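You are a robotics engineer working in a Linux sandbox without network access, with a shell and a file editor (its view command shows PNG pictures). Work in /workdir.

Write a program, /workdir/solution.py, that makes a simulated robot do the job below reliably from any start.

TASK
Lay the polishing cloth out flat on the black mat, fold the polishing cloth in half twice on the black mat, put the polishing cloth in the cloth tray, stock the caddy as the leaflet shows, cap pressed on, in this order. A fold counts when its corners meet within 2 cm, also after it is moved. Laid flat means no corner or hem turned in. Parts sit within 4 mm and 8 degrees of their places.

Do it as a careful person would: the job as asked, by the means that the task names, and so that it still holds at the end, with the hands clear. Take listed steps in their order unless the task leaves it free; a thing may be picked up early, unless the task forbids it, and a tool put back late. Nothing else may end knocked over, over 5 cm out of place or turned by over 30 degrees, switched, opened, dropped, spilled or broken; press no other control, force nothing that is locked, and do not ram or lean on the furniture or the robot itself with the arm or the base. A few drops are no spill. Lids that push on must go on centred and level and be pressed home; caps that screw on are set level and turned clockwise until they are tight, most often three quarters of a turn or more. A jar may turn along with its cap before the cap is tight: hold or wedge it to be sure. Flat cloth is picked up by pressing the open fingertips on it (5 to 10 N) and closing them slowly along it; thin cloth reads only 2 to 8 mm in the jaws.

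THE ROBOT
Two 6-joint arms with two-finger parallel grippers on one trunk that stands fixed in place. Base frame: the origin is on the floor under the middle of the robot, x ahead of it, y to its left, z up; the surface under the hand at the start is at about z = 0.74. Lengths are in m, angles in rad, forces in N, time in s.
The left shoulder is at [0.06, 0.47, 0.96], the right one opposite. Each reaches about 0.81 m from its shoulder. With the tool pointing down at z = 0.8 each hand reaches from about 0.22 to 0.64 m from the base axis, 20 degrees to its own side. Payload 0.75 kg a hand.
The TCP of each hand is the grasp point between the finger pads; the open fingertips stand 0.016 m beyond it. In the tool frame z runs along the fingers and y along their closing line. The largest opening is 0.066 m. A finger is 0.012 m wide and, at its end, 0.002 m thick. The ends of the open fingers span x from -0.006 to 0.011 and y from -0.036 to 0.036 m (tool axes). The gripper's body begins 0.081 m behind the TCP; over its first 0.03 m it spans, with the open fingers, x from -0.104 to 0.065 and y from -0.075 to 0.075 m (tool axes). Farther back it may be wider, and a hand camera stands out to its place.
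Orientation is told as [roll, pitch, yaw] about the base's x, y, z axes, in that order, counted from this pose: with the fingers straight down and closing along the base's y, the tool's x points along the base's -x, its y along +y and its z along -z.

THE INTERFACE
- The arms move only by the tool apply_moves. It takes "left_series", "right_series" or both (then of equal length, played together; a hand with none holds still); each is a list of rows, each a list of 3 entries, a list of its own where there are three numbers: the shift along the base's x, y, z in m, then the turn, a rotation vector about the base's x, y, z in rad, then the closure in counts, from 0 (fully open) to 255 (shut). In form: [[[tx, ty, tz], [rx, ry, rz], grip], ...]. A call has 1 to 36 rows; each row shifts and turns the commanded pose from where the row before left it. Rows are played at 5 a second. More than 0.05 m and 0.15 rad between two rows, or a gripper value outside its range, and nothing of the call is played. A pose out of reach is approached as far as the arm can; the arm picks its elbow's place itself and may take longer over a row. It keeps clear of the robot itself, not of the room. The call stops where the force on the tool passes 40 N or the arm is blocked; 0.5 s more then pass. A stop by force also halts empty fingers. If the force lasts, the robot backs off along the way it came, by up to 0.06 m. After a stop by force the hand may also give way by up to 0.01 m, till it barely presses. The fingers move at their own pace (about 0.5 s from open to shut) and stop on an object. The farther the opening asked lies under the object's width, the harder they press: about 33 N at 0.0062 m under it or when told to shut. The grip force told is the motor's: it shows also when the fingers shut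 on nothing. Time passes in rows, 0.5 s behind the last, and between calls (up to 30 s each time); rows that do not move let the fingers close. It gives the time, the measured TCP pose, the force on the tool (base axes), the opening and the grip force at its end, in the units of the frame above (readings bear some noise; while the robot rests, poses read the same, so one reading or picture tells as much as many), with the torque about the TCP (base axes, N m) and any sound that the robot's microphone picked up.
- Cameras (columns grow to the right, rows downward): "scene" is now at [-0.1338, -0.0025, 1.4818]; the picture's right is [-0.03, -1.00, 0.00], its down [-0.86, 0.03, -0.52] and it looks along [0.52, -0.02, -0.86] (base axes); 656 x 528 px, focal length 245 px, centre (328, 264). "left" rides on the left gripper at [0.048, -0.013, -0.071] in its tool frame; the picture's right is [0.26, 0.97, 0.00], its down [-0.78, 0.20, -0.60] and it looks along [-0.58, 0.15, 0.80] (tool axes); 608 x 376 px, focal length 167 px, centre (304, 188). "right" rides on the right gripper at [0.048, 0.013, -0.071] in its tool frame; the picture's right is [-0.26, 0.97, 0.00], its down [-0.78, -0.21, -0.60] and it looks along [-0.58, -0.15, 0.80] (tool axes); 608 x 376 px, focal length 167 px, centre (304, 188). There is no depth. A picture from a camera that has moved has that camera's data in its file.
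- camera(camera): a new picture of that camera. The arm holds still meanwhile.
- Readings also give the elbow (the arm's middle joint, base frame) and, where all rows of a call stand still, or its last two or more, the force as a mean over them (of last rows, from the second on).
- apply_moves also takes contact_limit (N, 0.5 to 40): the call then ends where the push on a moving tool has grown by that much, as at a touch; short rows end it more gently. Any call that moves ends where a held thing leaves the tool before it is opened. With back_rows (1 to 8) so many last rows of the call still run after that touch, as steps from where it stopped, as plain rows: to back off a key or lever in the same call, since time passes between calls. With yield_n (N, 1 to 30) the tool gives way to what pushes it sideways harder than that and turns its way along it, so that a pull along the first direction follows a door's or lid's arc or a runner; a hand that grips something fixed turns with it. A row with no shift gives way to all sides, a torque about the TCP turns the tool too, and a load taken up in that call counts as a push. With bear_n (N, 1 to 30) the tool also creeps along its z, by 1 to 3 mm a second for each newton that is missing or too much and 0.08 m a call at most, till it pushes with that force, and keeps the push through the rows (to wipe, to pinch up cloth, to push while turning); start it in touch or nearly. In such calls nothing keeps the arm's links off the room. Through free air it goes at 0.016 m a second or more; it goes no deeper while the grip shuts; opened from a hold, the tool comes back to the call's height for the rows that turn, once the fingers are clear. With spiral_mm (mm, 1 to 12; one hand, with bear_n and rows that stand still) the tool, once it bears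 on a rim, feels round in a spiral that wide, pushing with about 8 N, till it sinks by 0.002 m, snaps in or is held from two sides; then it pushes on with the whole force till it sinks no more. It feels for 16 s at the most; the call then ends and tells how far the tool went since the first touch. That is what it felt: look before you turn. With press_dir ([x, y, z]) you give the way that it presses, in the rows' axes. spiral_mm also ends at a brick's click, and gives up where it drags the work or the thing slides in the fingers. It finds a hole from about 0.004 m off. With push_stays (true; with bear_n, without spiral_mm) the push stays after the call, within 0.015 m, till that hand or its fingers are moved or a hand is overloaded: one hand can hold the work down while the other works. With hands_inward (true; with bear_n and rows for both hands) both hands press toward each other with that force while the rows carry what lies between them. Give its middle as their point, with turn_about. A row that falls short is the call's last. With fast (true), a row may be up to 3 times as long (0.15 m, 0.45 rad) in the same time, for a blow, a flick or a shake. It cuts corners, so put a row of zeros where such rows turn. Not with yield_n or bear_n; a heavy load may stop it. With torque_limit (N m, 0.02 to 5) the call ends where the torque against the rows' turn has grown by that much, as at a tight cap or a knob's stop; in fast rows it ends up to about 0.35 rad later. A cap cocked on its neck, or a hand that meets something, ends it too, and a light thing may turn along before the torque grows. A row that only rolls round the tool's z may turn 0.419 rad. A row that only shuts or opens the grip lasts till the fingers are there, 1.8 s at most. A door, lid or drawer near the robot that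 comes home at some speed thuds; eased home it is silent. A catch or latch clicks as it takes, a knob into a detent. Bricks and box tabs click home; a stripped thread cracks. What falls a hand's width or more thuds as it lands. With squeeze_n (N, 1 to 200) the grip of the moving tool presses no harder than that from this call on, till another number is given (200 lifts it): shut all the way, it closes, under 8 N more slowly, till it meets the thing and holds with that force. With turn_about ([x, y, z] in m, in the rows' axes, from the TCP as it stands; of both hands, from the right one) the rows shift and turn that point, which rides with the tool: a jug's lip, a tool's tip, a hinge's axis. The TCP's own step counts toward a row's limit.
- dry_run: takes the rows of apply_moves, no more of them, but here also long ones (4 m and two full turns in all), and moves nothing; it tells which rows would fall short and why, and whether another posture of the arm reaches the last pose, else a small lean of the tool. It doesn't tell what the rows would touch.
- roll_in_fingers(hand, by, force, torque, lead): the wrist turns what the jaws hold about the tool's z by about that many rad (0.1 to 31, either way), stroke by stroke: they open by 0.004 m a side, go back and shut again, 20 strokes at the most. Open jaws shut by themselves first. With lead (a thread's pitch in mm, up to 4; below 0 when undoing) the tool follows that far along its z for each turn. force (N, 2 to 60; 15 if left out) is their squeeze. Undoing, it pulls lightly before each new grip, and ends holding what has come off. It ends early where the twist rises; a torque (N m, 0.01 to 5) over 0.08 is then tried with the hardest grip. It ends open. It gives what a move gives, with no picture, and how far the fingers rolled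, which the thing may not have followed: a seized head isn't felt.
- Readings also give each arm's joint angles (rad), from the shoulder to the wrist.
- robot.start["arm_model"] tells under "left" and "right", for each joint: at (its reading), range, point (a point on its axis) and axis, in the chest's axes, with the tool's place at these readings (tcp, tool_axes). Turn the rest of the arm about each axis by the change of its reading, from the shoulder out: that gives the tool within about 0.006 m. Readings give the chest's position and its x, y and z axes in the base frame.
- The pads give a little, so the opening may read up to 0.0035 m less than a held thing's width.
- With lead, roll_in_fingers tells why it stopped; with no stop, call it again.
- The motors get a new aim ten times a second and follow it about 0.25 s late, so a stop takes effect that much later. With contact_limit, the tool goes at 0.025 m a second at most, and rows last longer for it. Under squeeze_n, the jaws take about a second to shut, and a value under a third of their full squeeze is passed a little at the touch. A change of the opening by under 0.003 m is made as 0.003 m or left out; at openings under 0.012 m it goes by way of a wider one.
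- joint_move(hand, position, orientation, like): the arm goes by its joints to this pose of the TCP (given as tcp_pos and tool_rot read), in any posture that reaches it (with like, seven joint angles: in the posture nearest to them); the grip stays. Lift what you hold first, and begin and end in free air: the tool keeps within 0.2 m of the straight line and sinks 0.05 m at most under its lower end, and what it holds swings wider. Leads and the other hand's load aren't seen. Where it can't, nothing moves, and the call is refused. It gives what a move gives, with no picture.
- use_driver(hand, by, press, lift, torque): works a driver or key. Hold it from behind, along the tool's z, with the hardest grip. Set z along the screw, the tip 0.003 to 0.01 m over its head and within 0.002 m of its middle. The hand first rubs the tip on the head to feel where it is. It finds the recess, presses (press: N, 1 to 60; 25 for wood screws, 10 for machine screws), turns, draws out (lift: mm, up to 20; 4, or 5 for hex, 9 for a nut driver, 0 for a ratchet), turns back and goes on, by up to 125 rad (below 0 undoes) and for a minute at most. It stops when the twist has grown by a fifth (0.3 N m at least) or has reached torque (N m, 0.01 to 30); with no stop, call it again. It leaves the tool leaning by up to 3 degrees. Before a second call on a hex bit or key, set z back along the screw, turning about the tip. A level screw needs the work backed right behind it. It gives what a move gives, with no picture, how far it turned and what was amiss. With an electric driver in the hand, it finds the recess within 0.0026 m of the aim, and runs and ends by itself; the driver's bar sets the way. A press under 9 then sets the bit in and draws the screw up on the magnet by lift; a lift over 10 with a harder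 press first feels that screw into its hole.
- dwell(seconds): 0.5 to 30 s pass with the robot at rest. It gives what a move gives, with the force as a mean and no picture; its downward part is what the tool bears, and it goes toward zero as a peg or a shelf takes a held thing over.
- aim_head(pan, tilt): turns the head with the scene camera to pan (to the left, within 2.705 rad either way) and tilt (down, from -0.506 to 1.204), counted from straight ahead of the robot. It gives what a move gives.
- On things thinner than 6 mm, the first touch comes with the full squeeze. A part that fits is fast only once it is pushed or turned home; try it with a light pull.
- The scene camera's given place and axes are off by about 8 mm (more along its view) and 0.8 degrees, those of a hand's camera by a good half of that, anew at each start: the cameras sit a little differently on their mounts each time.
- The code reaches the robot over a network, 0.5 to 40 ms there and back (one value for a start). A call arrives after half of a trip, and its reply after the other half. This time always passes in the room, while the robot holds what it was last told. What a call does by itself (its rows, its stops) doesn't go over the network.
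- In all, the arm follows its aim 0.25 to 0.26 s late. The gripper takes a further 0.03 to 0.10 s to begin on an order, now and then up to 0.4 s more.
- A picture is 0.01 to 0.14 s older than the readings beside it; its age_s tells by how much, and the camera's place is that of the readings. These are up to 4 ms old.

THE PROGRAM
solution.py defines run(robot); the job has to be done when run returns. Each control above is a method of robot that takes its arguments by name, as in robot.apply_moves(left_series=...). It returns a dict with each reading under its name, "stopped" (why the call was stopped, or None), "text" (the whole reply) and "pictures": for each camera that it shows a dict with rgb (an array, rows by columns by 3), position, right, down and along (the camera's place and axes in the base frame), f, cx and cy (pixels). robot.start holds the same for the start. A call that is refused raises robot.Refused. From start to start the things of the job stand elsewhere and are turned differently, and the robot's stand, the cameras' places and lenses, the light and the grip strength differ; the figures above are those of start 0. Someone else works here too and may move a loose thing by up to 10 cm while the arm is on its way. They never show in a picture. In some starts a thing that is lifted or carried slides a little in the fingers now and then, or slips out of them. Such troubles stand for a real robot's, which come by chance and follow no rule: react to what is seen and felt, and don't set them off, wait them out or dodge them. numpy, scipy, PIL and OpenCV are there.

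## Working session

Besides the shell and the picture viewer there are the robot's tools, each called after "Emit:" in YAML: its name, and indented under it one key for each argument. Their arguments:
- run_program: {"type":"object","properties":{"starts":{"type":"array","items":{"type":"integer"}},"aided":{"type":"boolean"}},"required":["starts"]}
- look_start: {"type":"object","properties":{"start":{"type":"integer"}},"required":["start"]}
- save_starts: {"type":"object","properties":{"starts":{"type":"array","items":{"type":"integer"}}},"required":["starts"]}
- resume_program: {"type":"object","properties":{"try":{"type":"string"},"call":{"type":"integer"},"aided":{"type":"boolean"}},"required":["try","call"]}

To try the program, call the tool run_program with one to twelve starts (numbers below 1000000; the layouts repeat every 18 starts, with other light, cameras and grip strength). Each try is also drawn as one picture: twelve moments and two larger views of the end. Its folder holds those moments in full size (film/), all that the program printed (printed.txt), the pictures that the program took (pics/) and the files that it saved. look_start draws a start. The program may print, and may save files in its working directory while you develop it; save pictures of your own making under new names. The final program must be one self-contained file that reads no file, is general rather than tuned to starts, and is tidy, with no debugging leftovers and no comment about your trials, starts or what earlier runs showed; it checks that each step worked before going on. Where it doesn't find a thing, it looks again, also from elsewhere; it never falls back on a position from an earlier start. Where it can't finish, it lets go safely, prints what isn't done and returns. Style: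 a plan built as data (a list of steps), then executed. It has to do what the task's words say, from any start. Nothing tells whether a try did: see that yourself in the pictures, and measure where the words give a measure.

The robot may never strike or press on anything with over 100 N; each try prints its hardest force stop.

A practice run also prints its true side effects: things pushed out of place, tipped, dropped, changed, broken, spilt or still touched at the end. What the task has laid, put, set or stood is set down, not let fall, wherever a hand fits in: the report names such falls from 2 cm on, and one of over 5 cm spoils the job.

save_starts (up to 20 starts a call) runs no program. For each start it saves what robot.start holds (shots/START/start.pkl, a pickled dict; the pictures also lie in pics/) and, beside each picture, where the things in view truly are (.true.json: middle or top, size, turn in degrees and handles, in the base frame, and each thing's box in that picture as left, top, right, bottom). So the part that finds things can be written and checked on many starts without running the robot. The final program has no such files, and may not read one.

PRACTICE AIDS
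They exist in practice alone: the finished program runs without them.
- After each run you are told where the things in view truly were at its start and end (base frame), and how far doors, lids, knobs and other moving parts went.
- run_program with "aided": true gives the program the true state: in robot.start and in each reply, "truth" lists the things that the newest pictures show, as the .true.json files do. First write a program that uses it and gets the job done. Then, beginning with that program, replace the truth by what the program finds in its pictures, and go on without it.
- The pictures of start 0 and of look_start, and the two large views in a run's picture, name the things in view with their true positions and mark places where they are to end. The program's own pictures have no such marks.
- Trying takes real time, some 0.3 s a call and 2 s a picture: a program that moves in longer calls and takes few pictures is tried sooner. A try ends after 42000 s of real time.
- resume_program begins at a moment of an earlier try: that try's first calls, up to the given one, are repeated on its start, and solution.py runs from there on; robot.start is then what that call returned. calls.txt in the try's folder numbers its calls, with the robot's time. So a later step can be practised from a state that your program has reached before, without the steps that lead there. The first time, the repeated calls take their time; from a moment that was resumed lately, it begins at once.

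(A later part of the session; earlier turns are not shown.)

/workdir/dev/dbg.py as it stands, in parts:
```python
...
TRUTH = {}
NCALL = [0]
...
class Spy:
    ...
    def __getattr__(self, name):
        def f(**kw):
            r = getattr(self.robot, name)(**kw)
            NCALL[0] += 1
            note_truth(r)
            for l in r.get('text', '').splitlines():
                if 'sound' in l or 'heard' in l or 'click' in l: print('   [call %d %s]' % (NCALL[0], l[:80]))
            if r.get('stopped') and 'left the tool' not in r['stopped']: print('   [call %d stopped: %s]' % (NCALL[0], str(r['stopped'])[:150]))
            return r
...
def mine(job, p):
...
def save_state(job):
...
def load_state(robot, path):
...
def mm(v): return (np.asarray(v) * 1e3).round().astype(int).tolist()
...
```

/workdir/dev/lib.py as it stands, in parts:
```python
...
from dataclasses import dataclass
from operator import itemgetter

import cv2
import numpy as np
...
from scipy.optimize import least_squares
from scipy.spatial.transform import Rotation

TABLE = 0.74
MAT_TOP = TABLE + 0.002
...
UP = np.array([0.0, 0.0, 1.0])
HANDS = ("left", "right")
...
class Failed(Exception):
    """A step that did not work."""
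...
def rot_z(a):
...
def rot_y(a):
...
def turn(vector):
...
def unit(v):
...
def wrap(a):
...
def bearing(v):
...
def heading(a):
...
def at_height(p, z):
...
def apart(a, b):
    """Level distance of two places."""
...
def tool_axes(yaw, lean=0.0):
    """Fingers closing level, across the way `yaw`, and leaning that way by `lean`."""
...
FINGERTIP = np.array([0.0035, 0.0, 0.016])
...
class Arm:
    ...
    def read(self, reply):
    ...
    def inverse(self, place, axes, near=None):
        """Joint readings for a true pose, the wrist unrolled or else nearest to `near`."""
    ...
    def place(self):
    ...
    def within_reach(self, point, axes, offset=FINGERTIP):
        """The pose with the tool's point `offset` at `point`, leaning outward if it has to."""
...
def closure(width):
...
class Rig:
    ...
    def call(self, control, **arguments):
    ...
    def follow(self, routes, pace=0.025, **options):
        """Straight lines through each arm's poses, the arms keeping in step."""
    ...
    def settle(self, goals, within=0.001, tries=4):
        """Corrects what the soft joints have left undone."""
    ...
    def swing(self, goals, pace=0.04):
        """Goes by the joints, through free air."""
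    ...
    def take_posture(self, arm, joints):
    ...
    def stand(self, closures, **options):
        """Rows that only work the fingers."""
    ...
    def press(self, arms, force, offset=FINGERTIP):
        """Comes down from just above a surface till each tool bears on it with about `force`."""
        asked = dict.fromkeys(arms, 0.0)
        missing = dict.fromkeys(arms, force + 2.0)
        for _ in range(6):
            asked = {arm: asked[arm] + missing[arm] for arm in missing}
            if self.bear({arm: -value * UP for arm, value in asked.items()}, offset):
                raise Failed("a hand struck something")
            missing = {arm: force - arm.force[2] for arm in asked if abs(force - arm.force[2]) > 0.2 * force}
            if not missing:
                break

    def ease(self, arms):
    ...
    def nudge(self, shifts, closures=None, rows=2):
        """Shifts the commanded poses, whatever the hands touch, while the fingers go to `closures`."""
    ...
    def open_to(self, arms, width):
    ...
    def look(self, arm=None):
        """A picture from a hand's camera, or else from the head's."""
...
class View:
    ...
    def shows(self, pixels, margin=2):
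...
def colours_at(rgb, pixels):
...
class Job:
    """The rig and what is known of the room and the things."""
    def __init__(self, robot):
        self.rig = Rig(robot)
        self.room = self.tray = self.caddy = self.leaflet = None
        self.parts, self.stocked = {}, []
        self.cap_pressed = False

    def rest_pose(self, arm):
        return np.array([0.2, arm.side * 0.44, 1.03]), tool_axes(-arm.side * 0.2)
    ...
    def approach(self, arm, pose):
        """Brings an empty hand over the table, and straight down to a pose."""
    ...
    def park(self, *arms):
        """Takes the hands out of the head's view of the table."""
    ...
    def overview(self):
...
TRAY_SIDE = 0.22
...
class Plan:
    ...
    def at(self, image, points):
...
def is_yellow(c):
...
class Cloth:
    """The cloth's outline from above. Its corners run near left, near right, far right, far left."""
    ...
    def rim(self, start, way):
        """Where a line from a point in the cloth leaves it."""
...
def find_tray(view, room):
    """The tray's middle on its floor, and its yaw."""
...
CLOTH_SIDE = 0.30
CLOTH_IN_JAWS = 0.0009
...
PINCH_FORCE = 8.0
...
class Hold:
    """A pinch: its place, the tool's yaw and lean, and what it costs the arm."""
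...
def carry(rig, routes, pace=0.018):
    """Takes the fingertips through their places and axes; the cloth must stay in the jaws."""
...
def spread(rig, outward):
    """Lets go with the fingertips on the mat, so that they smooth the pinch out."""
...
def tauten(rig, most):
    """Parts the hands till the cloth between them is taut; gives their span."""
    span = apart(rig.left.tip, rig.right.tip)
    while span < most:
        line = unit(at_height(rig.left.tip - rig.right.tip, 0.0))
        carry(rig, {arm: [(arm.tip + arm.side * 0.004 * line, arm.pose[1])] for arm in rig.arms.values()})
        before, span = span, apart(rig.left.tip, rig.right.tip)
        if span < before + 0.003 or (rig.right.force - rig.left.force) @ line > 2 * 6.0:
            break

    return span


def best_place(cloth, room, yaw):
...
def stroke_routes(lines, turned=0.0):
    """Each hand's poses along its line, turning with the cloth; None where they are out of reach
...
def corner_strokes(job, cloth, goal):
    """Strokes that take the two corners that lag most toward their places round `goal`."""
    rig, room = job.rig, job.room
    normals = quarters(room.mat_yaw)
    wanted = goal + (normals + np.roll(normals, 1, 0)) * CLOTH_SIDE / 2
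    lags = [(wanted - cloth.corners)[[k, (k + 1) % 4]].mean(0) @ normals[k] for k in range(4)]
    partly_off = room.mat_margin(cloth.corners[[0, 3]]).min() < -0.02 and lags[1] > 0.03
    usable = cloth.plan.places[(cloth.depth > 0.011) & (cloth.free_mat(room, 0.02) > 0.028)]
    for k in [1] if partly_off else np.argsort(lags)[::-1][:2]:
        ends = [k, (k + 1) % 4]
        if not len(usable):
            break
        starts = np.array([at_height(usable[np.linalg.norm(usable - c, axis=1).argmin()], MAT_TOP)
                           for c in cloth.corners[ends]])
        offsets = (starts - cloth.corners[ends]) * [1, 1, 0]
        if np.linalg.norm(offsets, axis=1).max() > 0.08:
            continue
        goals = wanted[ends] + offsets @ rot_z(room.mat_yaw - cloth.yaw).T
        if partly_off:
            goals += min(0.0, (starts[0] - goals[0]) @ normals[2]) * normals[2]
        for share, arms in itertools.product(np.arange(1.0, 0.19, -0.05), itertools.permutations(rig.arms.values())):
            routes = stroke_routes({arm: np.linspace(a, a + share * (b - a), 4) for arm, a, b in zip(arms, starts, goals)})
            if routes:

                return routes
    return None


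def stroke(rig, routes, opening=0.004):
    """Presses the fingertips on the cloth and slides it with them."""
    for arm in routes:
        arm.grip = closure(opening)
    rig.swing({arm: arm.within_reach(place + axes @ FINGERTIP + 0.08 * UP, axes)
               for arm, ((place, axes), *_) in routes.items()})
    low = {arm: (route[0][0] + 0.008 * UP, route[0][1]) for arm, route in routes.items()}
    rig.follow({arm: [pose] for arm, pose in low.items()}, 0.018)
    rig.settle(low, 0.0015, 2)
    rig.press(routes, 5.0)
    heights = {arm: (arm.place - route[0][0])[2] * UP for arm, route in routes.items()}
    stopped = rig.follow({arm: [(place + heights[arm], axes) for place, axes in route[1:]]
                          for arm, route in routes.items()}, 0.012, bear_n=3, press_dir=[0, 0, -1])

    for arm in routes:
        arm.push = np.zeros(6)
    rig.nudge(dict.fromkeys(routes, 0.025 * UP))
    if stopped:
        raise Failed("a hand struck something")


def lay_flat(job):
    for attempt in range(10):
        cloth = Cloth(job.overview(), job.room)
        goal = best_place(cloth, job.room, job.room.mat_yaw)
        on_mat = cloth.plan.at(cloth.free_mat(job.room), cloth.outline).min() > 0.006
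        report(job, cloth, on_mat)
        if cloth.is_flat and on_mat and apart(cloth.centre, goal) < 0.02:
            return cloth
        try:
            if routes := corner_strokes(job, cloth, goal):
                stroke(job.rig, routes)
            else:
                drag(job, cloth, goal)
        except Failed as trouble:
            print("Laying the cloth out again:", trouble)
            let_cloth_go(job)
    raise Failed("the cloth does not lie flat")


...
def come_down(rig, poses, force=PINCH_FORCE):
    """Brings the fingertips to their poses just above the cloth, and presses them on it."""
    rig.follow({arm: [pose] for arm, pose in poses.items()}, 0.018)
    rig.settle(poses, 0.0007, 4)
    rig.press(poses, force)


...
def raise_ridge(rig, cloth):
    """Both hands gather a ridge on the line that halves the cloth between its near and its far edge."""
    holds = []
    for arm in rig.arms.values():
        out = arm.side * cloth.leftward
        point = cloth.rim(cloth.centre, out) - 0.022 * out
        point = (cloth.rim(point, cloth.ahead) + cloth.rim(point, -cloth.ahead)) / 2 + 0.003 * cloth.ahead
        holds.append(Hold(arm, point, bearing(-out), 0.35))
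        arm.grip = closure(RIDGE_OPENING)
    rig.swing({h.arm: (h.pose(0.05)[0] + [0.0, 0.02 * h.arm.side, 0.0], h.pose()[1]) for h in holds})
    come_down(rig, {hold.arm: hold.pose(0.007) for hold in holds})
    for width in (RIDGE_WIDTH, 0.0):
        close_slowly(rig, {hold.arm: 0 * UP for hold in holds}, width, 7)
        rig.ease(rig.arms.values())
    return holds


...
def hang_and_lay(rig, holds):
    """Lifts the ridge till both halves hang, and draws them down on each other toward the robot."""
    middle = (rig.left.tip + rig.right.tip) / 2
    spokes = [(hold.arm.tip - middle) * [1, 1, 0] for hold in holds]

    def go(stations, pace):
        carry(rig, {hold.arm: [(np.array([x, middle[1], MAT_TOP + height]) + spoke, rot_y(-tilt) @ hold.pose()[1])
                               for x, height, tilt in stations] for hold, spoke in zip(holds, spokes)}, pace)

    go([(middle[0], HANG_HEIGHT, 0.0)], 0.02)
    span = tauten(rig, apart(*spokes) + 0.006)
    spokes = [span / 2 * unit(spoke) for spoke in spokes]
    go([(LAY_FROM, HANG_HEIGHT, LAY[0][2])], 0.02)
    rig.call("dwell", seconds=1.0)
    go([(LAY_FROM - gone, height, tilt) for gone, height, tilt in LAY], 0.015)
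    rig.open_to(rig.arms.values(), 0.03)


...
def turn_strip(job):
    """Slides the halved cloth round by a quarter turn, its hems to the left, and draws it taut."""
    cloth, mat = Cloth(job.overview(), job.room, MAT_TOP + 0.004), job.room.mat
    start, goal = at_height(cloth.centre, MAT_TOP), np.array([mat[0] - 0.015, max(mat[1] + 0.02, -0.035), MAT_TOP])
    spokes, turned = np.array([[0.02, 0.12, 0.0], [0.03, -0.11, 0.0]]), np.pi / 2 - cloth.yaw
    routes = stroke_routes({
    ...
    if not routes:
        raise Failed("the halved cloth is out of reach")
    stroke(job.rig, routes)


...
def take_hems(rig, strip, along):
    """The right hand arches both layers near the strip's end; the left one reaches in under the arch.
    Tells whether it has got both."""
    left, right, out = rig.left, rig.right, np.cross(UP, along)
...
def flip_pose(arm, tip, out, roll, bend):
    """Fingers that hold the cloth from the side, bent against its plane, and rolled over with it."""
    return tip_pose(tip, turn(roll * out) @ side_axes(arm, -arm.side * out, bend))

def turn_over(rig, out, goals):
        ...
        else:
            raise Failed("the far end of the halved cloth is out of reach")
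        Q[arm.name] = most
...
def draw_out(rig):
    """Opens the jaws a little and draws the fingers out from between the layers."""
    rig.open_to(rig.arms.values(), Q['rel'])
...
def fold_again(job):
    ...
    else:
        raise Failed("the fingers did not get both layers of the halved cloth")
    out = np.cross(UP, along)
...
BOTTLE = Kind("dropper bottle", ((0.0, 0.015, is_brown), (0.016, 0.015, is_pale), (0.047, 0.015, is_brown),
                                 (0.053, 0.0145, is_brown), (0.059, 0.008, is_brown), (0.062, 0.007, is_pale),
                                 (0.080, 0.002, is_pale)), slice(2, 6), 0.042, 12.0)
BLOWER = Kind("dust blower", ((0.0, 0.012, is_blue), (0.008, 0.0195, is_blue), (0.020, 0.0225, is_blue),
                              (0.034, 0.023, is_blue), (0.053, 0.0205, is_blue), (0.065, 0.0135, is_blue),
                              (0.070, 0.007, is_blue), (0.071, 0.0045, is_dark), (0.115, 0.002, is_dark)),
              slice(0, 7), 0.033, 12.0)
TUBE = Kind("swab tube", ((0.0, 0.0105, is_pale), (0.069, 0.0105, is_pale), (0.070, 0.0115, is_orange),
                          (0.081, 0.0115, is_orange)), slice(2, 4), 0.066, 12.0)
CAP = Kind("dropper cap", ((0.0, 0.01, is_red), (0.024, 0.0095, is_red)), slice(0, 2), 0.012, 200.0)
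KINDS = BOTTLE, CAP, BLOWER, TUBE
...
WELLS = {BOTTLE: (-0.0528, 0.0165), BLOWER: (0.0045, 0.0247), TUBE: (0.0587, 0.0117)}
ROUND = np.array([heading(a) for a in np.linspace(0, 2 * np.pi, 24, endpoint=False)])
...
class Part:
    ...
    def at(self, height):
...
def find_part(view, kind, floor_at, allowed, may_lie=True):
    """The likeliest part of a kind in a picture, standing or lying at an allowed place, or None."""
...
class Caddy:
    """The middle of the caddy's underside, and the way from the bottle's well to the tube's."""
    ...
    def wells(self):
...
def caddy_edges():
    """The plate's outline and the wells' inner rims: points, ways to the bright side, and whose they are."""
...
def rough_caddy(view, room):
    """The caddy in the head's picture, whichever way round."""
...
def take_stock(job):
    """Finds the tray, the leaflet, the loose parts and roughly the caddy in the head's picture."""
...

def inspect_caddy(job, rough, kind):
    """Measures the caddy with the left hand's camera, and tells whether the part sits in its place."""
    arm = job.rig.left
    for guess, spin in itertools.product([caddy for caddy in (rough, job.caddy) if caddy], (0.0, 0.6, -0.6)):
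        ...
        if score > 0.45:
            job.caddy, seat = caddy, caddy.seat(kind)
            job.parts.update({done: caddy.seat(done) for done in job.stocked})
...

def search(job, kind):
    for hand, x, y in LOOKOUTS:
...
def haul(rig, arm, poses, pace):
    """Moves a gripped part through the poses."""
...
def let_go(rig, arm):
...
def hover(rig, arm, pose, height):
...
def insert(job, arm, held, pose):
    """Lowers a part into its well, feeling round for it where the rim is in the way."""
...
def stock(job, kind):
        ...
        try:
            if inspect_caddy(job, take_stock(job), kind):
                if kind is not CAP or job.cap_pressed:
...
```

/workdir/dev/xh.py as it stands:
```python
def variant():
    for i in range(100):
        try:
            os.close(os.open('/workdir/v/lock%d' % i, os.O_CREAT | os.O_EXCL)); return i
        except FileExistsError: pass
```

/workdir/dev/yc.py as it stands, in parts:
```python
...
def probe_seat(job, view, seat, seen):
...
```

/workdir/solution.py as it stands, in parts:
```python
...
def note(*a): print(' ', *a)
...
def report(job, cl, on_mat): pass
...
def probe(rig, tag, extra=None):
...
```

View /workdir/v/a.png

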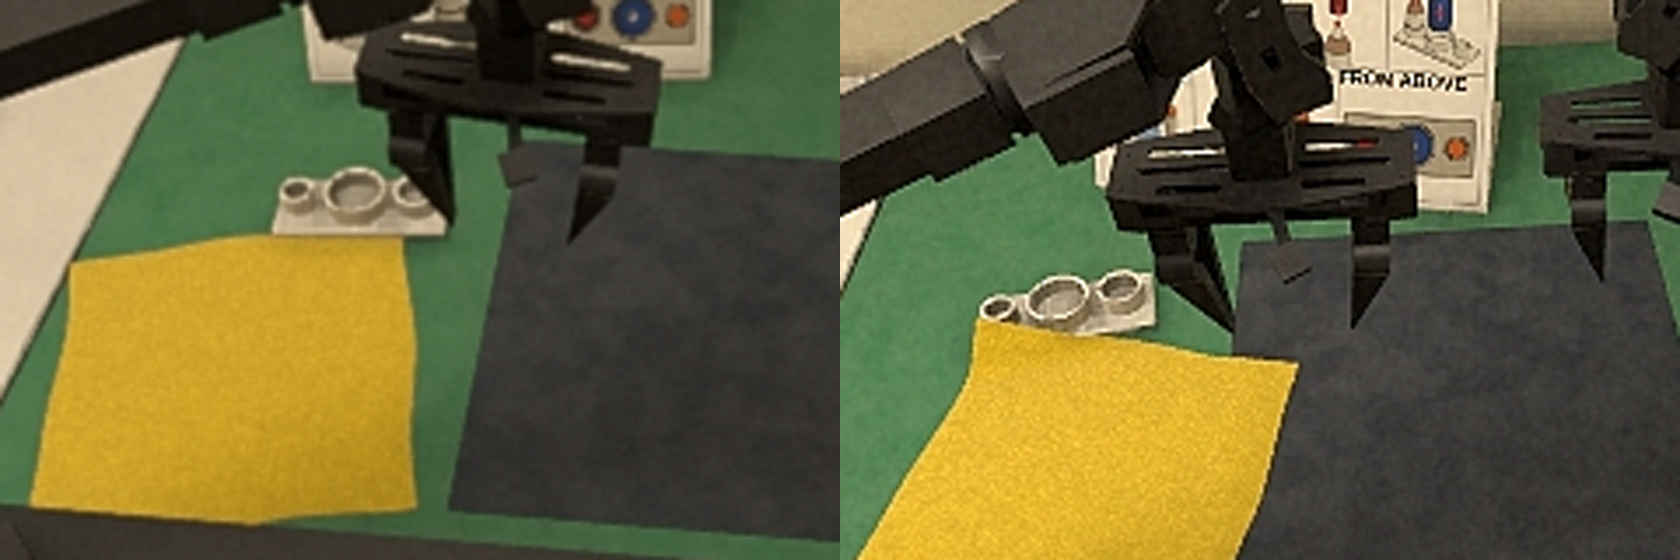

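```bash
cd /workdir; cat > dev/src/45_fold.py <<'E'


# ---------------------------------------------------------------- folding

RIDGE_OPENING = 0.043
RIDGE_WIDTH = 0.016
LONGEST_HALF = 0.144
HANG_HEIGHT = 0.168
LAY_FROM = 0.56
# Way gone, height and tilt of the fingertips while hanging cloth is drawn down on the mat.
LAY = ((0.005, 0.150, 0.55), (0.06, 0.132, 0.50), (0.12, 0.112, 0.38), (0.17, 0.085, 0.22),
       (0.22, 0.048, 0.08), (0.26, 0.015, 0.0))
# The arch lies so far from the strip's end and from its hems, and is raised between two openings.
ARCH_ALONG = 0.045
ARCH_INSET = 0.034
ARCH_OPENINGS = 0.056, 0.040
HEM_SLOPE = 0.70
HEM_OPENING = 0.036
HEM_DEPTH = 0.021
HEM_HEIGHT = 0.002
SPINE_ALONG = 0.042
ROLLED_WRIST = np.array([0.0, 0.0, 0.0, 1.5, 0.0, 0.0])
# Share of the way and height of the fingertips while a fold is turned over, and each hand's roll and bend.
FLIP = ((0.015, 0.050, (0.3, 0.5), (0.6, 1.3)), (0.1, 0.080, (0.7, 0.3), (0.9, 0.9)),
        (0.275, 0.100, (1.1, 0.15), (1.25, 0.5)), (0.5, 0.105, (1.57, 0.0), (1.57, 0.0)),
        (0.725, 0.100, (2.0, -0.15), (2.0, -0.15)), (0.9, 0.080, (2.4, -0.3), (2.4, -0.3)),
        (0.985, 0.050, (2.7, -0.5), (2.8, -0.5)), (1.0, 0.014, (np.pi, -0.75), (np.pi, -0.8)))
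# The carried layers spread when they are let go, so they are laid this much short and this far out.
FLIP_SHORT = 0.006
FLIP_OUT = -0.002
FLIP_PULL = 0.0
RELEASE = 0.016
TRAY_INNER = 0.034
TRAY_SHIFT = 0.017
TRAY_LEAN = 0.3


def tip_pose(tip, axes):
    return tip - axes @ FINGERTIP, axes


def come_down(rig, poses):
    """Brings the fingertips to their poses just above the cloth, and presses them on it."""
    if rig.follow({arm: [pose] for arm, pose in poses.items()}, 0.018):
        raise Failed("a hand struck something")
    rig.settle(poses, 0.0007, 4)
    rig.press(poses, PINCH_FORCE)


def close_slowly(rig, shifts, width, rows):
    rig.nudge(shifts, closure(width), rows)
    rig.open_to(shifts, width)


def raise_ridge(rig, cloth):
    """Both hands gather a ridge on the line that halves the cloth between its near and its far edge."""
    holds = []
    for arm in rig.arms.values():
        out = arm.side * cloth.leftward
        point = cloth.rim(cloth.centre, out) - 0.022 * out
        point = (cloth.rim(point, cloth.ahead) + cloth.rim(point, -cloth.ahead)) / 2 + 0.003 * cloth.ahead
        holds.append(Hold(arm, point, bearing(-out), 0.35))
        arm.grip = closure(RIDGE_OPENING)
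    rig.swing({h.arm: (h.pose(0.05)[0] + [0.0, 0.02 * h.arm.side, 0.0], h.pose()[1]) for h in holds})
    come_down(rig, {hold.arm: hold.pose(0.007) for hold in holds})
    for width in (RIDGE_WIDTH, 0.0):
        close_slowly(rig, {hold.arm: 0 * UP for hold in holds}, width, 7)
        rig.ease(rig.arms.values())
    return holds


def longer_half(rig, hold):
    """How far the cloth reaches from a hand's shut fingers, toward the robot or away from it."""
    view, tip = rig.look(hold.arm), hold.arm.tip
    camera_side = unit(hold.arm.pose[1][:, 0] * [1, 1, 0])
    steps = np.r_[np.arange(-0.2, -0.04, 0.001), np.arange(0.04, 0.2, 0.001)]
    pixels = view.pixels(at_height(tip + 0.008 * camera_side, hold.point[2])
                         + steps[:, None] * np.cross(camera_side, UP))
    return np.abs(steps[is_yellow(colours_at(view.rgb, pixels)) & view.shows(pixels)]).max(initial=0.0)


def hang_and_lay(rig, holds):
    """Lifts the ridge till both halves hang, and draws them down on each other toward the robot."""
    middle = (rig.left.tip + rig.right.tip) / 2
    spokes = [(hold.arm.tip - middle) * [1, 1, 0] for hold in holds]

    def go(stations, pace):
        carry(rig, {hold.arm: [(np.array([x, middle[1], MAT_TOP + height]) + spoke, rot_y(-tilt) @ hold.pose()[1])
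                               for x, height, tilt in stations] for hold, spoke in zip(holds, spokes)}, pace)

    go([(middle[0], HANG_HEIGHT, 0.0)], 0.02)
    span = tauten(rig, apart(*spokes) + 0.006)
    spokes = [span / 2 * unit(spoke) for spoke in spokes]
    go([(LAY_FROM, HANG_HEIGHT, LAY[0][2])], 0.02)
    rig.call("dwell", seconds=1.0)
    go([(LAY_FROM - gone, height, tilt) for gone, height, tilt in LAY], 0.015)
    rig.open_to(rig.arms.values(), 0.03)


def folded_cloth(job, folds):
    """The cloth in the head's picture, where it has the shape of so many clean folds."""
    cloth = Cloth(job.overview(), job.room, MAT_TOP + 0.004 * folds)
    short, long = np.sort(cloth.sides)
    probe(job.rig, 'shape', (short, long, cloth.area))  # DBG
    if not (0.135 < short < 0.175 and abs(long - CLOTH_SIDE / folds) < 0.04 and cloth.area > 0.75 * short * long):
        raise Failed("the cloth's corners do not meet")
    return cloth


def fold_once(job):
    rig = job.rig
    cloth = Cloth(job.overview(), job.room)
    if not cloth.is_flat:
        raise Failed("the cloth no longer lies flat")
    holds = raise_ridge(rig, cloth)
    probe(rig, 'ridge', [longer_half(rig, hold) for hold in holds])  # DBG
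    if any(hold.arm.width < CLOTH_IN_JAWS or longer_half(rig, hold) > LONGEST_HALF for hold in holds):
        spread(rig, {hold.arm: 0 * UP for hold in holds})
        raise Failed("the fingers did not get the cloth's middle")
    hang_and_lay(rig, holds)
    folded_cloth(job, 1)


def turn_strip(job):
    """Slides the halved cloth round by a quarter turn, its hems to the left, and draws it taut."""
    cloth, mat = folded_cloth(job, 1), job.room.mat
    start, goal = at_height(cloth.centre, MAT_TOP), np.array([mat[0] - 0.015, max(mat[1] + 0.02, -0.035), MAT_TOP])
    spokes, turned = np.array([[0.02, 0.12, 0.0], [0.03, -0.11, 0.0]]), np.pi / 2 - cloth.yaw
    routes = stroke_routes({
        arm: [start + s * (goal - start) + rot_z(cloth.yaw + s * (turned + 0.06)) @ spoke * (1 + 0.05 * s)
              for s in np.linspace(0, 1, 10)] for arm, spoke in zip(job.rig.arms.values(), spokes)}, turned)
    if not routes:
        raise Failed("the halved cloth is out of reach")
    stroke(job.rig, routes)
    cloth = folded_cloth(job, 1)
    if cloth.sides[0] < cloth.sides[1] or abs(cloth.yaw) > 0.2:
        raise Failed("the halved cloth has not turned with the fingers")


def side_axes(arm, inward, slope):
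    """Fingers that point inward and down by `slope`, one above the other."""
    z, x = np.cos(slope) * inward - np.sin(slope) * UP, arm.side * np.cross(UP, inward)
    return np.stack([x, np.cross(z, x), z], 1)


def take_hems(rig, strip, along):
    """The right hand arches both layers near the strip's end; the left one reaches in under the arch.
    Tells whether it has got both."""
    left, right, out = rig.left, rig.right, np.cross(UP, along)
    hem = strip.rim(strip.corners[0] + ARCH_ALONG * along - 0.03 * out, out)
    middle = at_height(strip.rim(hem - ARCH_INSET * out, -along), MAT_TOP) + ARCH_ALONG * along
    arch = Hold(right, middle + 0.003 * UP, bearing(out), 0.58)
    axes = side_axes(left, -out, HEM_SLOPE)
    tip = (middle + (ARCH_INSET - HEM_DEPTH) * out - 0.002 * along
           + (HEM_HEIGHT + (HEM_OPENING / 2 + 0.003) * np.cos(HEM_SLOPE)) * UP)
    outside = tip_pose(tip + 0.04 * out + 0.004 * UP, axes)
    left.grip, right.grip = closure(HEM_OPENING), closure(ARCH_OPENINGS[0])
    if left.joints[4] > 0:
        rig.take_posture(left, left.inverse(*tip_pose(tip + [0.02, 0.07, 0.1], axes), ROLLED_WRIST))
    rig.follow({left: [outside]}, 0.018)
    rig.swing({right: arch.pose(0.05)})
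    come_down(rig, {right: arch.pose(0.006)})
    close_slowly(rig, {right: 0 * UP}, ARCH_OPENINGS[1], 5)
    probe(rig, 'arch')  # DBG
    for pose in (tip_pose(tip + 0.024 * out, axes), tip_pose(tip, axes)):
        rig.follow({left: [pose]}, 0.008)
        rig.settle({left: pose}, 0.001, 2)
        probe(rig, 'in')  # DBG
    close_slowly(rig, {left: 0 * UP}, 0.0, 5)
    rig.ease([right])
    rig.follow({right: [(right.place + 0.05 * UP - 0.04 * out, right.pose[1])],
                left: [tip_pose(tip + 0.02 * UP, axes)]}, 0.015)
    view = rig.look(left)
    beneath = at_height(tip, MAT_TOP + 0.002) + np.array(
        [a * along + b * out for a in np.arange(-0.01, 0.026, 0.003) for b in np.arange(-0.012, 0.004, 0.003)])
    left_behind = is_yellow(colours_at(view.rgb, view.pixels(beneath))).mean()
    probe(rig, 'lifted', (left_behind, view.pixels(beneath)))  # DBG
    rig.follow({left: [tip_pose(tip, axes)]}, 0.01)
    if left_behind < 0.4 and left.width > CLOTH_IN_JAWS:
        return True
    rig.open_to([left], HEM_OPENING)
    rig.follow({left: [outside]}, 0.01)
    return False


def scoop_fold(rig, arm, nose, out, axes, thick, inner, shift):
    """One fingertip presses on the layers `inner` behind a fold, the other scoops the fold up."""
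    outer = 0.012
    axes = turn(np.cross(UP, out) * np.arcsin(0.6 * thick / (inner + outer))) @ axes
    point = at_height(nose + (outer - inner) / 2 * out, MAT_TOP + 0.7 * thick)
    arm.grip = closure(inner + outer)
    rig.swing({arm: arm.within_reach(point + 0.06 * UP, axes)})
    come_down(rig, {arm: arm.within_reach(point + 0.007 * UP, axes)})
    close_slowly(rig, {arm: -shift * out}, 0.0, 7)
    rig.ease([arm])
    if arm.width < CLOTH_IN_JAWS:
        raise Failed("the fingers did not pick the fold up")


def flip_pose(arm, tip, out, roll, bend):
    """Fingers that hold the cloth from the side, bent against its plane, and rolled over with it."""
    return tip_pose(tip, turn(roll * out) @ side_axes(arm, -arm.side * out, bend))


def flip_route(arm, out, goal):
    """A hand's poses in an arc to the goal, rolling as far as its wrist allows."""
    stations = [(at_height(arm.tip + share * (goal - arm.tip), MAT_TOP + height), *hands[HANDS.index(arm.name)])
                for share, height, *hands in FLIP]
    end, _, last_bend = stations[-1]
    for most in np.arange(np.pi, 2.4, -0.04):
        last = flip_pose(arm, end, out, most, last_bend)
        joints = arm.inverse(*last, arm.joints)
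        if joints is not None and joints[2] > 0.6 and -2.92 < joints[5] < 1.0:
            return [flip_pose(arm, tip, out, min(roll, most - 0.15), bend) for tip, roll, bend in stations[:-1]] + [last]
    raise Failed("the far end of the halved cloth is out of reach")


def turn_over(rig, out, goals):
    """Both hands take the strip's end over to their goals."""
    routes = {arm: flip_route(arm, out, goal) for arm, goal in goals.items()}
    for first in range(0, len(FLIP), 2):
        if rig.follow({arm: route[first:first + 2] for arm, route in routes.items()}, 0.018):
            raise Failed("the hands were stopped while they turned the fold over")
        first == 2 and probe(rig, 'mid')  # DBG
    rig.settle({arm: route[-1] for arm, route in routes.items()}, 0.001, 2)


def draw_out(rig):
    """Opens the jaws a little and draws the fingers out from between the layers."""
    arms = rig.arms.values()
    rig.open_to(arms, RELEASE)
    rig.follow({arm: [(arm.place - 0.045 * arm.pose[1][:, 2], arm.pose[1])] for arm in arms}, 0.01)
    rig.follow({arm: [(arm.place + [-0.04, 0.02 * arm.side, 0.09], arm.pose[1] @ rot_z(0.6 * arm.side))]
                for arm in arms})


def fold_again(job):
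    rig = job.rig
    job.park()
    for _ in range(4):
        job.park(rig.right)
        strip = Cloth(rig.look(), job.room, MAT_TOP + 0.004)
        along = unit(at_height(strip.corners[3] - strip.corners[0], 0.0))
        probe(rig, 'before', strip.corners)  # DBG
        if take_hems(rig, strip, along):
            break
    else:
        raise Failed("the fingers did not get both layers of the halved cloth")
    out = np.cross(UP, along)
    end = strip.rim(strip.corners[1] + 0.03 * (along + out), -along)
    scoop_fold(rig, rig.right, strip.rim(end + SPINE_ALONG * along, -out), -out, tool_axes(bearing(-along), 0.25),
               0.003, 0.03, 0.014)
    far = Cloth(rig.look(), job.room, MAT_TOP + 0.004).corners
    probe(rig, 'spine', far)  # DBG
    goal = far[3] - (ARCH_ALONG + FLIP_SHORT) * along + (FLIP_OUT - HEM_DEPTH) * out
    shift = (((far[2] - rig.right.tip) @ along - SPINE_ALONG - FLIP_SHORT) * along
             + ((goal - rig.left.tip) @ out - FLIP_PULL) * out)
    turn_over(rig, out, {rig.left: goal, rig.right: rig.right.tip + shift})
    probe(rig, 'held')  # DBG
    draw_out(rig)
    folded_cloth(job, 2)


def put_in_tray(job):
    """Grips the folded side and draws the cloth over the tray's rim, so that its layers never hang apart."""
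    rig, arm = job.rig, job.rig.right
    cloth = folded_cloth(job, 2)
    tray, yaw = find_tray(rig.look(), job.room)
    scoop_fold(rig, arm, cloth.rim(cloth.centre, -cloth.leftward), -cloth.leftward, tool_axes(cloth.yaw, TRAY_LEAN),
               0.0046, TRAY_INNER, TRAY_SHIFT)
    probe(rig, 'picked')  # DBG
    axes, way = tool_axes(yaw, TRAY_LEAN), heading(yaw - np.pi / 2)
    tips = [at_height(arm.tip + 0.04 * way, TABLE + 0.045)]
    tips += [tray + gone * way + height * UP for gone, height in ((-0.04, 0.041), (0.025, 0.02), (0.06, 0.016))]
    carry(rig, {arm: [(tip, axes) for tip in tips]}, 0.015)
    rig.open_to([arm], 0.024)
    cloth = folded_cloth(job, 2)
    tray, yaw = find_tray(rig.look(), job.room)
    if np.abs((cloth.outline - tray) @ rot_z(yaw))[:, :2].max() > TRAY_SIDE / 2 + 0.005:
        raise Failed("the cloth does not lie within the tray")
E
python3 - <<'E'
import re
p='/workdir/dev/src/60_stock.py'; s=open(p).read()
s=re.sub(r'^( +(?:probe_\w+|note)\(.*\))$',r'\1  # DBG',s,flags=re.M)
s=s.replace('''def inspect_caddy(job, rough, kind):
    """Measures the caddy with the left hand's camera, and tells whether the part sits in its place."""
''','''def measure_caddy(job, rough, kind):
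    """Measures the caddy with the left hand's camera, a part's well best, and gives the picture."""
''')
a=s.index("            job.caddy, seat = caddy, caddy.seat(kind)"); b=s.index('def search(')
s=s[:a]+'''            job.caddy = caddy
            job.parts.update({done: caddy.seat(done) for done in job.stocked})
            return view
    raise Failed("the caddy is not in view")


def is_seated(job, kind):
    view = measure_caddy(job, take_stock(job), kind)
    seat = job.caddy.seat(kind)
    seen = find_part(view, kind, lambda _: seat.foot[2], lambda point: apart(point, seat.foot) < 0.02, False)
    probe_seat(job, view, seat, seen)  # DBG
    return seen is not None and apart(seen.foot, seat.foot) < 0.0045


'''+s[b:]
s=s.replace("if inspect_caddy(job, take_stock(job), kind):","if is_seated(job, kind):")
open(p,'w').write(s.rstrip('\n')+'\n')
p='/workdir/dev/src/40_cloth.py'; s=open(p).read()
s=s.replace("        report(job, cloth, on_mat)\n","        report(job, cloth, on_mat)  # DBG\n").replace("            break\n\n    return span","            break\n    return span").replace("            if routes:\n\n","            if routes:\n").replace("press_dir=[0, 0, -1])\n\n","press_dir=[0, 0, -1])\n")
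open(p,'w').write(s)
p='/workdir/dev/src/25_survey.py'; s=open(p).read()
s=s.replace("        self.cap_pressed = False\n","        self.cap_pressed = False\n        self.caddy_shift = np.zeros(3)\n")
open(p,'w').write(s)
p='/workdir/dev/src/00_base.py'; s=open(p).read()
s=s.replace("from operator import","from functools import partial\nfrom operator import").replace("from scipy.spatial.transform import Rotation\n","from scipy.spatial.transform import Rotation\n").replace("from operator import itemgetter\n","from operator import itemgetter\nfrom typing import Callable\n")
open(p,'w').write(s)
E
cat > dev/src/65_caddy.py <<'E'


# ---------------------------------------------------------------- the caddy in the way

# Where the left hand comes down at the end of the second fold: the far left corner of that room.
FOLDING_ROOM = np.array([0.585, 0.185])


def move_caddy(job, shift):
    """Lifts the measured caddy by its middle well and sets it down aside."""
    rig, arm = job.rig, job.rig.left
    well = job.caddy.seat(BLOWER).at(0.004)
    outward = arm.outward(well)
    pose = arm.within_reach(well, tool_axes(outward + wrap(2 * (job.caddy.yaw - outward)) / 2))
    arm.grip = 0
    job.approach(arm, (pose[0] + 0.025 * UP, pose[1]))
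    hover(rig, arm, pose, 0.022)
    haul(rig, arm, [pose], 0.008)
    rig.stand({arm: [255] * 8}, squeeze_n=200.0)
    try:
        if arm.width < 1.7 * WELLS[BLOWER][1]:
            raise Failed("the caddy is not in the fingers")
        haul(rig, arm, [(pose[0] + 0.012 * UP + share * shift, pose[1]) for share in (0, 1)], 0.012)
        haul(rig, arm, [(pose[0] + shift - 0.001 * UP, pose[1])], 0.005)
        job.caddy_shift = job.caddy_shift + shift
    finally:
        let_go(rig, arm)


def stands_on_cloth(view, caddy):
    """The cloth runs up to a stretch of the plate's edge, and does not lie over it."""
    points, ways, owners = caddy_edges()
    edge, inward = (column[owners == "plate"] @ rot_z(caddy.yaw).T for column in (points, ways))
    inside, outside = (is_yellow(colours_at(view.rgb, view.pixels(caddy.middle + edge + step)))
                       for step in (0.005 * inward, -0.006 * inward - 0.008 * UP))
    note('on cloth?', inside.sum(), outside.sum())  # DBG
    return outside.sum() >= 4 and inside.sum() < outside.sum() / 4


def free_cloth(job):
    """Takes the caddy off the cloth, where it stands on it."""
    for _ in range(3):
        view = job.overview()
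        rough = rough_caddy(view, job.room)
        if rough is None or not stands_on_cloth(view, rough):
            return
        away = rough.middle - Cloth(view, job.room).middle
        if not stands_on_cloth(measure_caddy(job, rough, BLOWER), job.caddy):
            return
        across = heading(job.caddy.yaw + np.pi / 2)
        move_caddy(job, 0.042 * np.sign(across @ away) * across)
    raise Failed("the caddy stands on the cloth")


def in_folding_room(caddy):
    """How far the caddy's wells reach into the room that the left hand needs."""
    rims = np.concatenate([well.foot + well.kind.radius * ROUND for well in caddy.wells()])
    return (FOLDING_ROOM[1] - rims[rims[:, 0] < FOLDING_ROOM[0], 1]).max(initial=0.0)


def make_room(job):
    for _ in range(3):
        rough = rough_caddy(job.overview(), job.room)
        if rough and not in_folding_room(rough):
            return
        measure_caddy(job, rough, BLOWER)
        if not (depth := in_folding_room(job.caddy)):
            return
        move_caddy(job, np.array([0.0, depth + 0.012, 0.0]))
    raise Failed("the caddy is in the way")


def put_caddy_back(job):
    if np.linalg.norm(job.caddy_shift) > 0.03:
        measure_caddy(job, rough_caddy(job.overview(), job.room), BLOWER)
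        move_caddy(job, -job.caddy_shift)
E
cat > dev/src/70_run.py <<'E'


# ---------------------------------------------------------------- the plan

@dataclass(frozen=True)
class Step:
    """What is done and by which function; how often it may fail; the step that the work is then
    taken up at, if not this one; and the step without which it cannot be done."""
    name: str
    action: Callable
    tries: int = 2
    back_to: str = None
    needs: str = "measure the table"


PLAN = [
    Step("measure the table", survey, needs=None),
    Step("take the caddy off the cloth", free_cloth),
    Step("lay the cloth out flat", lay_flat),
    Step("make room for folding", make_room, needs="lay the cloth out flat"),
    Step("fold the cloth in half", fold_once, 4, "lay the cloth out flat", "lay the cloth out flat"),
    Step("turn the halved cloth", turn_strip, 3, "lay the cloth out flat", "fold the cloth in half"),
    Step("fold the cloth in half again", fold_again, 3, "lay the cloth out flat", "turn the halved cloth"),
    Step("put the cloth in the tray", put_in_tray, 3, needs="fold the cloth in half again"),
    Step("put the caddy back", put_caddy_back),
    Step("put the dropper bottle in the caddy", partial(stock, kind=BOTTLE)),
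    Step("press the cap on", partial(stock, kind=CAP), needs="put the dropper bottle in the caddy"),
    Step("put the dust blower in the caddy", partial(stock, kind=BLOWER)),
    Step("put the swab tube in the caddy", partial(stock, kind=TUBE)),
]


def clear_hands(job):
    """Lets go of the cloth, and takes both hands away from the table."""
    for action in (let_cloth_go, Job.park):
        try:
            action(job)
        except Failed as trouble:
            print(f"While clearing the hands, {trouble}.")


def execute(job, plan):
    """Works through the plan; gives the names of the steps that are not done."""
    names = [step.name for step in plan]
    failures, done, index = dict.fromkeys(names, 0), {None}, 0
    while index < len(plan):
        step, index = plan[index], index + 1
        if step.needs not in done:
            continue
        try:
            step.action(job)
            done.add(step.name)
            stage_end(job, step)  # DBG
        except Failed as trouble:
            print(f"Could not {step.name}: {trouble}.")
            stage_end(job, step, trouble)  # DBG
            clear_hands(job)
            failures[step.name] += 1
            if failures[step.name] < step.tries:
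                index = names.index(step.back_to or step.name)
                done -= set(names[index:])
    return [name for name in names if name not in done]


def run(robot):
    job = Job(robot)
    undone = execute(job, PLAN)
    clear_hands(job)
    print("Not done: " + "; ".join(undone) + "." if undone else "All done.")
E
cat > dev/build.py <<'E'
import sys,glob,re
parts=[open(f).read().strip('\n') for f in sorted(glob.glob('/workdir/dev/src/*.py'))]
src='\n\n\n'.join(parts)+'\n'
open('/workdir/dev/lib.py','w').write(src)
if sys.argv[1:]==['final']:
    open('/workdir/solution.py','w').write(''.join(l for l in src.splitlines(True) if not l.rstrip().endswith('# DBG')))
elif len(sys.argv)>1:
    open('/workdir/solution.py','w').write(src+''.join('\n\n'+open('/workdir/dev/'+a).read() for a in sys.argv[1:]))
E
sed -n 1,64p dev/src/20_calib.py
```

```text
# ---------------------------------------------------------------- cameras

TABLE_GREEN = np.array([66.0, 100.0, 64.0], np.float32)


class View:
    """A picture with the true place of its camera."""

    def __init__(self, rig, arm, picture):
        self.rig, self.arm = rig, arm
        self.rgb = np.asarray(picture["rgb"])
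        self.balanced = balance(self.rgb)
        self.f, self.centre = picture["f"], np.array([picture["cx"], picture["cy"]]) - 0.5
        self.given = np.asarray(picture["position"], float), picture_axes(picture)
        if arm:
            axes = self.given[1] @ arm.mount[1].T
            self.joints = arm.refine(arm.joints, self.given[0] - axes @ arm.mount[0], axes)
            self.width = arm.width
        self.place, self.axes = self.pose()

    def pose(self, error=None):
        if self.arm:
            return self.arm.camera_pose(self.joints, error)
        e = self.rig.scene_error if error is None else error
        return self.given[0] + e[:3], turn(e[3:]) @ self.given[1]

    def pixels(self, points):
        c = (np.asarray(points) - self.place) @ self.axes
        return self.centre + self.f * c[..., :2] / np.maximum(c[..., 2:], 1e-3)

    def rays(self, pixels):
        c = (np.asarray(pixels, float) - self.centre) / self.f
        return np.concatenate([c, np.ones_like(c[..., :1])], -1) @ self.axes.T

    def on_level(self, pixels, z):
        d = self.rays(pixels)
        return self.place + d * (z - self.place[2]) / np.minimum(d[..., 2:], -1e-3)

    def colours(self, points):
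        pixels = self.pixels(points)
        return np.stack([sample(self.balanced[..., k], pixels) for k in range(3)], -1)

    def shows(self, pixels, margin=2):
        size = np.array(self.rgb.shape[1::-1])
        return ((pixels >= margin) & (pixels < size - 1 - margin)).all(-1)


def sample(image, pixels):
    return ndimage.map_coordinates(image, [pixels[..., 1], pixels[..., 0]], order=1, mode="nearest")


def edge_points(channel, strength, blur=1.0):
    """Places of steepest rise, finer than a pixel, with the way of the rise."""
    smooth = cv2.GaussianBlur(channel.astype(np.float32), (0, 0), blur)
    slope = np.dstack([cv2.Sobel(smooth, cv2.CV_32F, 1, 0), cv2.Sobel(smooth, cv2.CV_32F, 0, 1)]) / 8
    size = np.linalg.norm(slope, axis=2)
    v, u = np.nonzero(size[4:-4, 4:-4] > strength)
    v, u = v + 4, u + 4
    points, normals, peak = np.c_[u, v].astype(float), slope[v, u] / size[v, u, None], size[v, u]
    before, after = sample(size, points - normals), sample(size, points + normals)
    points += normals * (0.5 * (before - after) / np.minimum(before - 2 * peak + after, -1e-6))[:, None]
    keep = (peak > before) & (peak >= after)
    return points[keep], normals[keep]
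```

```bash
cd /workdir; sed -i 's/partial(stock, kind=\([A-Z]*\)))/partial(stock, kind=\1), 1)/; s/partial(stock, kind=CAP), needs/partial(stock, kind=CAP), 1, needs/' dev/src/70_run.py
cat > dev/xc.py <<'E'
JOB = [None]; ORDER = [None]; STAGE = ['']; RES = []; LINE = []; PICS = []; PROBES = ['arch', 'lifted', 'spine', 'held', 'picked']; STOP = [True]; TIMES = [0]
X, Y = np.eye(3)[:2]
SHORT = {'lay the cloth out flat': 'flat', 'fold the cloth in half': 'f1', 'turn the halved cloth': 'turn', 'fold the cloth in half again': 'f2', 'put the cloth in the tray': 'tray'}
def say(*a): LINE.append(' '.join(map(str, a)))
def note(*a): say(*a)
def report(job, cl, on_mat): TIMES[0] += 1
def record(**k): RES.append(k); pickle.dump(RES, open('res.pkl', 'wb'))
def truth(job=None): return mine(JOB[0], TRUTH['polishing cloth']['own_corners'])[ORDER[0] or [0, 1, 2, 3]]
def set_order():
    """nl, nr, fr, fl of the flat cloth"""
    ORDER[0] = None; c = truth(); m = c.mean(0)
    ORDER[0] = [int(np.argmax((c - m) @ d)) for d in ([-1, 1, 0], [-1, -1, 0], [1, -1, 0], [1, 1, 0])]; TRUTH['order'] = ORDER[0]
def gaps(tag):
    c = truth()
    if tag[:2] in ('f1', 'tu'): say('%s %d,%d' % (tag, *mm([apart(c[3], c[0]), apart(c[2], c[1])])))
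    else:
        c = c[[1, 2, 3, 0]]; d = c - c[0]
        say('%s x %d %d %d y %d %d %d W%d' % (tag, *mm(d[1:, 0]), *mm(d[1:, 1]), mm(max(np.linalg.norm(a - b) for a in c for b in c))))
def probe(rig, tag, extra=None):
    L, R = rig.left, rig.right
    if tag in PROBES or tag in PICS: rig.look()
    record(stage=STAGE[0], tag=tag, c=truth(), L=L.tip, R=R.tip, w=(L.width, R.width), extra=extra, call=NCALL[0])
    if tag in PICS: rig.look(L); rig.look(R)
    if tag == 'lifted': say('s%.1f' % extra[0])
    if tag == 'picked': say('w%.1f' % (R.width * 1e3))
def stage_end(job, step, trouble=None):
    name = SHORT.get(step.name); STAGE[0] = {'flat': 'f1', 'f1': 'turn', 'turn': 'f2', 'f2': 'tray'}.get(name, STAGE[0])
    if trouble:
        say('FAIL@%d' % NCALL[0])
        if STOP[0] and name in ('turn', 'f2', 'tray') or name == 'f1' and 'meet' in str(trouble) and STOP[0]: clear_hands(job); job.rig.look(); gaps(name); record(stage=name, tag='end', c=truth(), call=NCALL[0]); raise SystemError
        return
    if name or step.name == 'measure the table':
        job.overview()
        if name == 'flat': set_order(); say('flat%d' % TIMES[0])
        elif name and name != 'f1': gaps('%s@%d' % (name, NCALL[0]))
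        record(stage=name, tag='end', c=truth(), call=NCALL[0]); save_state(job)
def resume(robot, path):
    job = JOB[0] = load_state(robot, '/workdir/runs/' + path); ORDER[0] = TRUTH.get('order'); return job
def true_at(job, name): return mine(job, TRUTH[name]['centre'])
def probe_caddy(*a): pass
def probe_seat(*a): pass
def probe_cap(*a): pass
def probe_seen(*a): pass
def probe_held(*a): pass
def seated(job):
    job.overview(); c = TRUTH['cleaning caddy']; cd = Caddy(at_height(c['centre'], c['foot_top_z'][0]), np.radians(c['yaw']))
    say('END', *['%s%s' % (k.name[-4:], mm(np.array(TRUTH[k.name]['centre']) - cd.seat(k).at(k.height / 2))) + (' t%d' % TRUTH[k.name]['tilt']) * (TRUTH[k.name]['tilt'] > 3) for k in KINDS if k.name in TRUTH])
E
cat > dev/x45.py <<'E'
VARS = [{}]
def main(robot):
    V = variant() % len(VARS); globals().update(VARS[V]); say('V%d' % V); PICS.extend(['arch']); STOP[0] = True
    try:
        job = JOB[0] = Job(Spy(robot)); undone = execute(job, PLAN); clear_hands(job); seated(job); say(undone)
    except SystemError: pass
    finally: print(' | '.join(LINE))
E
sed -i "s/if 'sound' in l or 'heard' in l or 'click' in l: print/if ('sound' in l or 'heard' in l or 'click' in l) and 'snap' not in l: print/" dev/dbg.py
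python3 dev/build.py dbg.py xh.py xc.py x45.py; python3 -c "
import sys; sys.path.insert(0,'.'); import solution"; rm -f v/lock*
```

```text
(no output)
```

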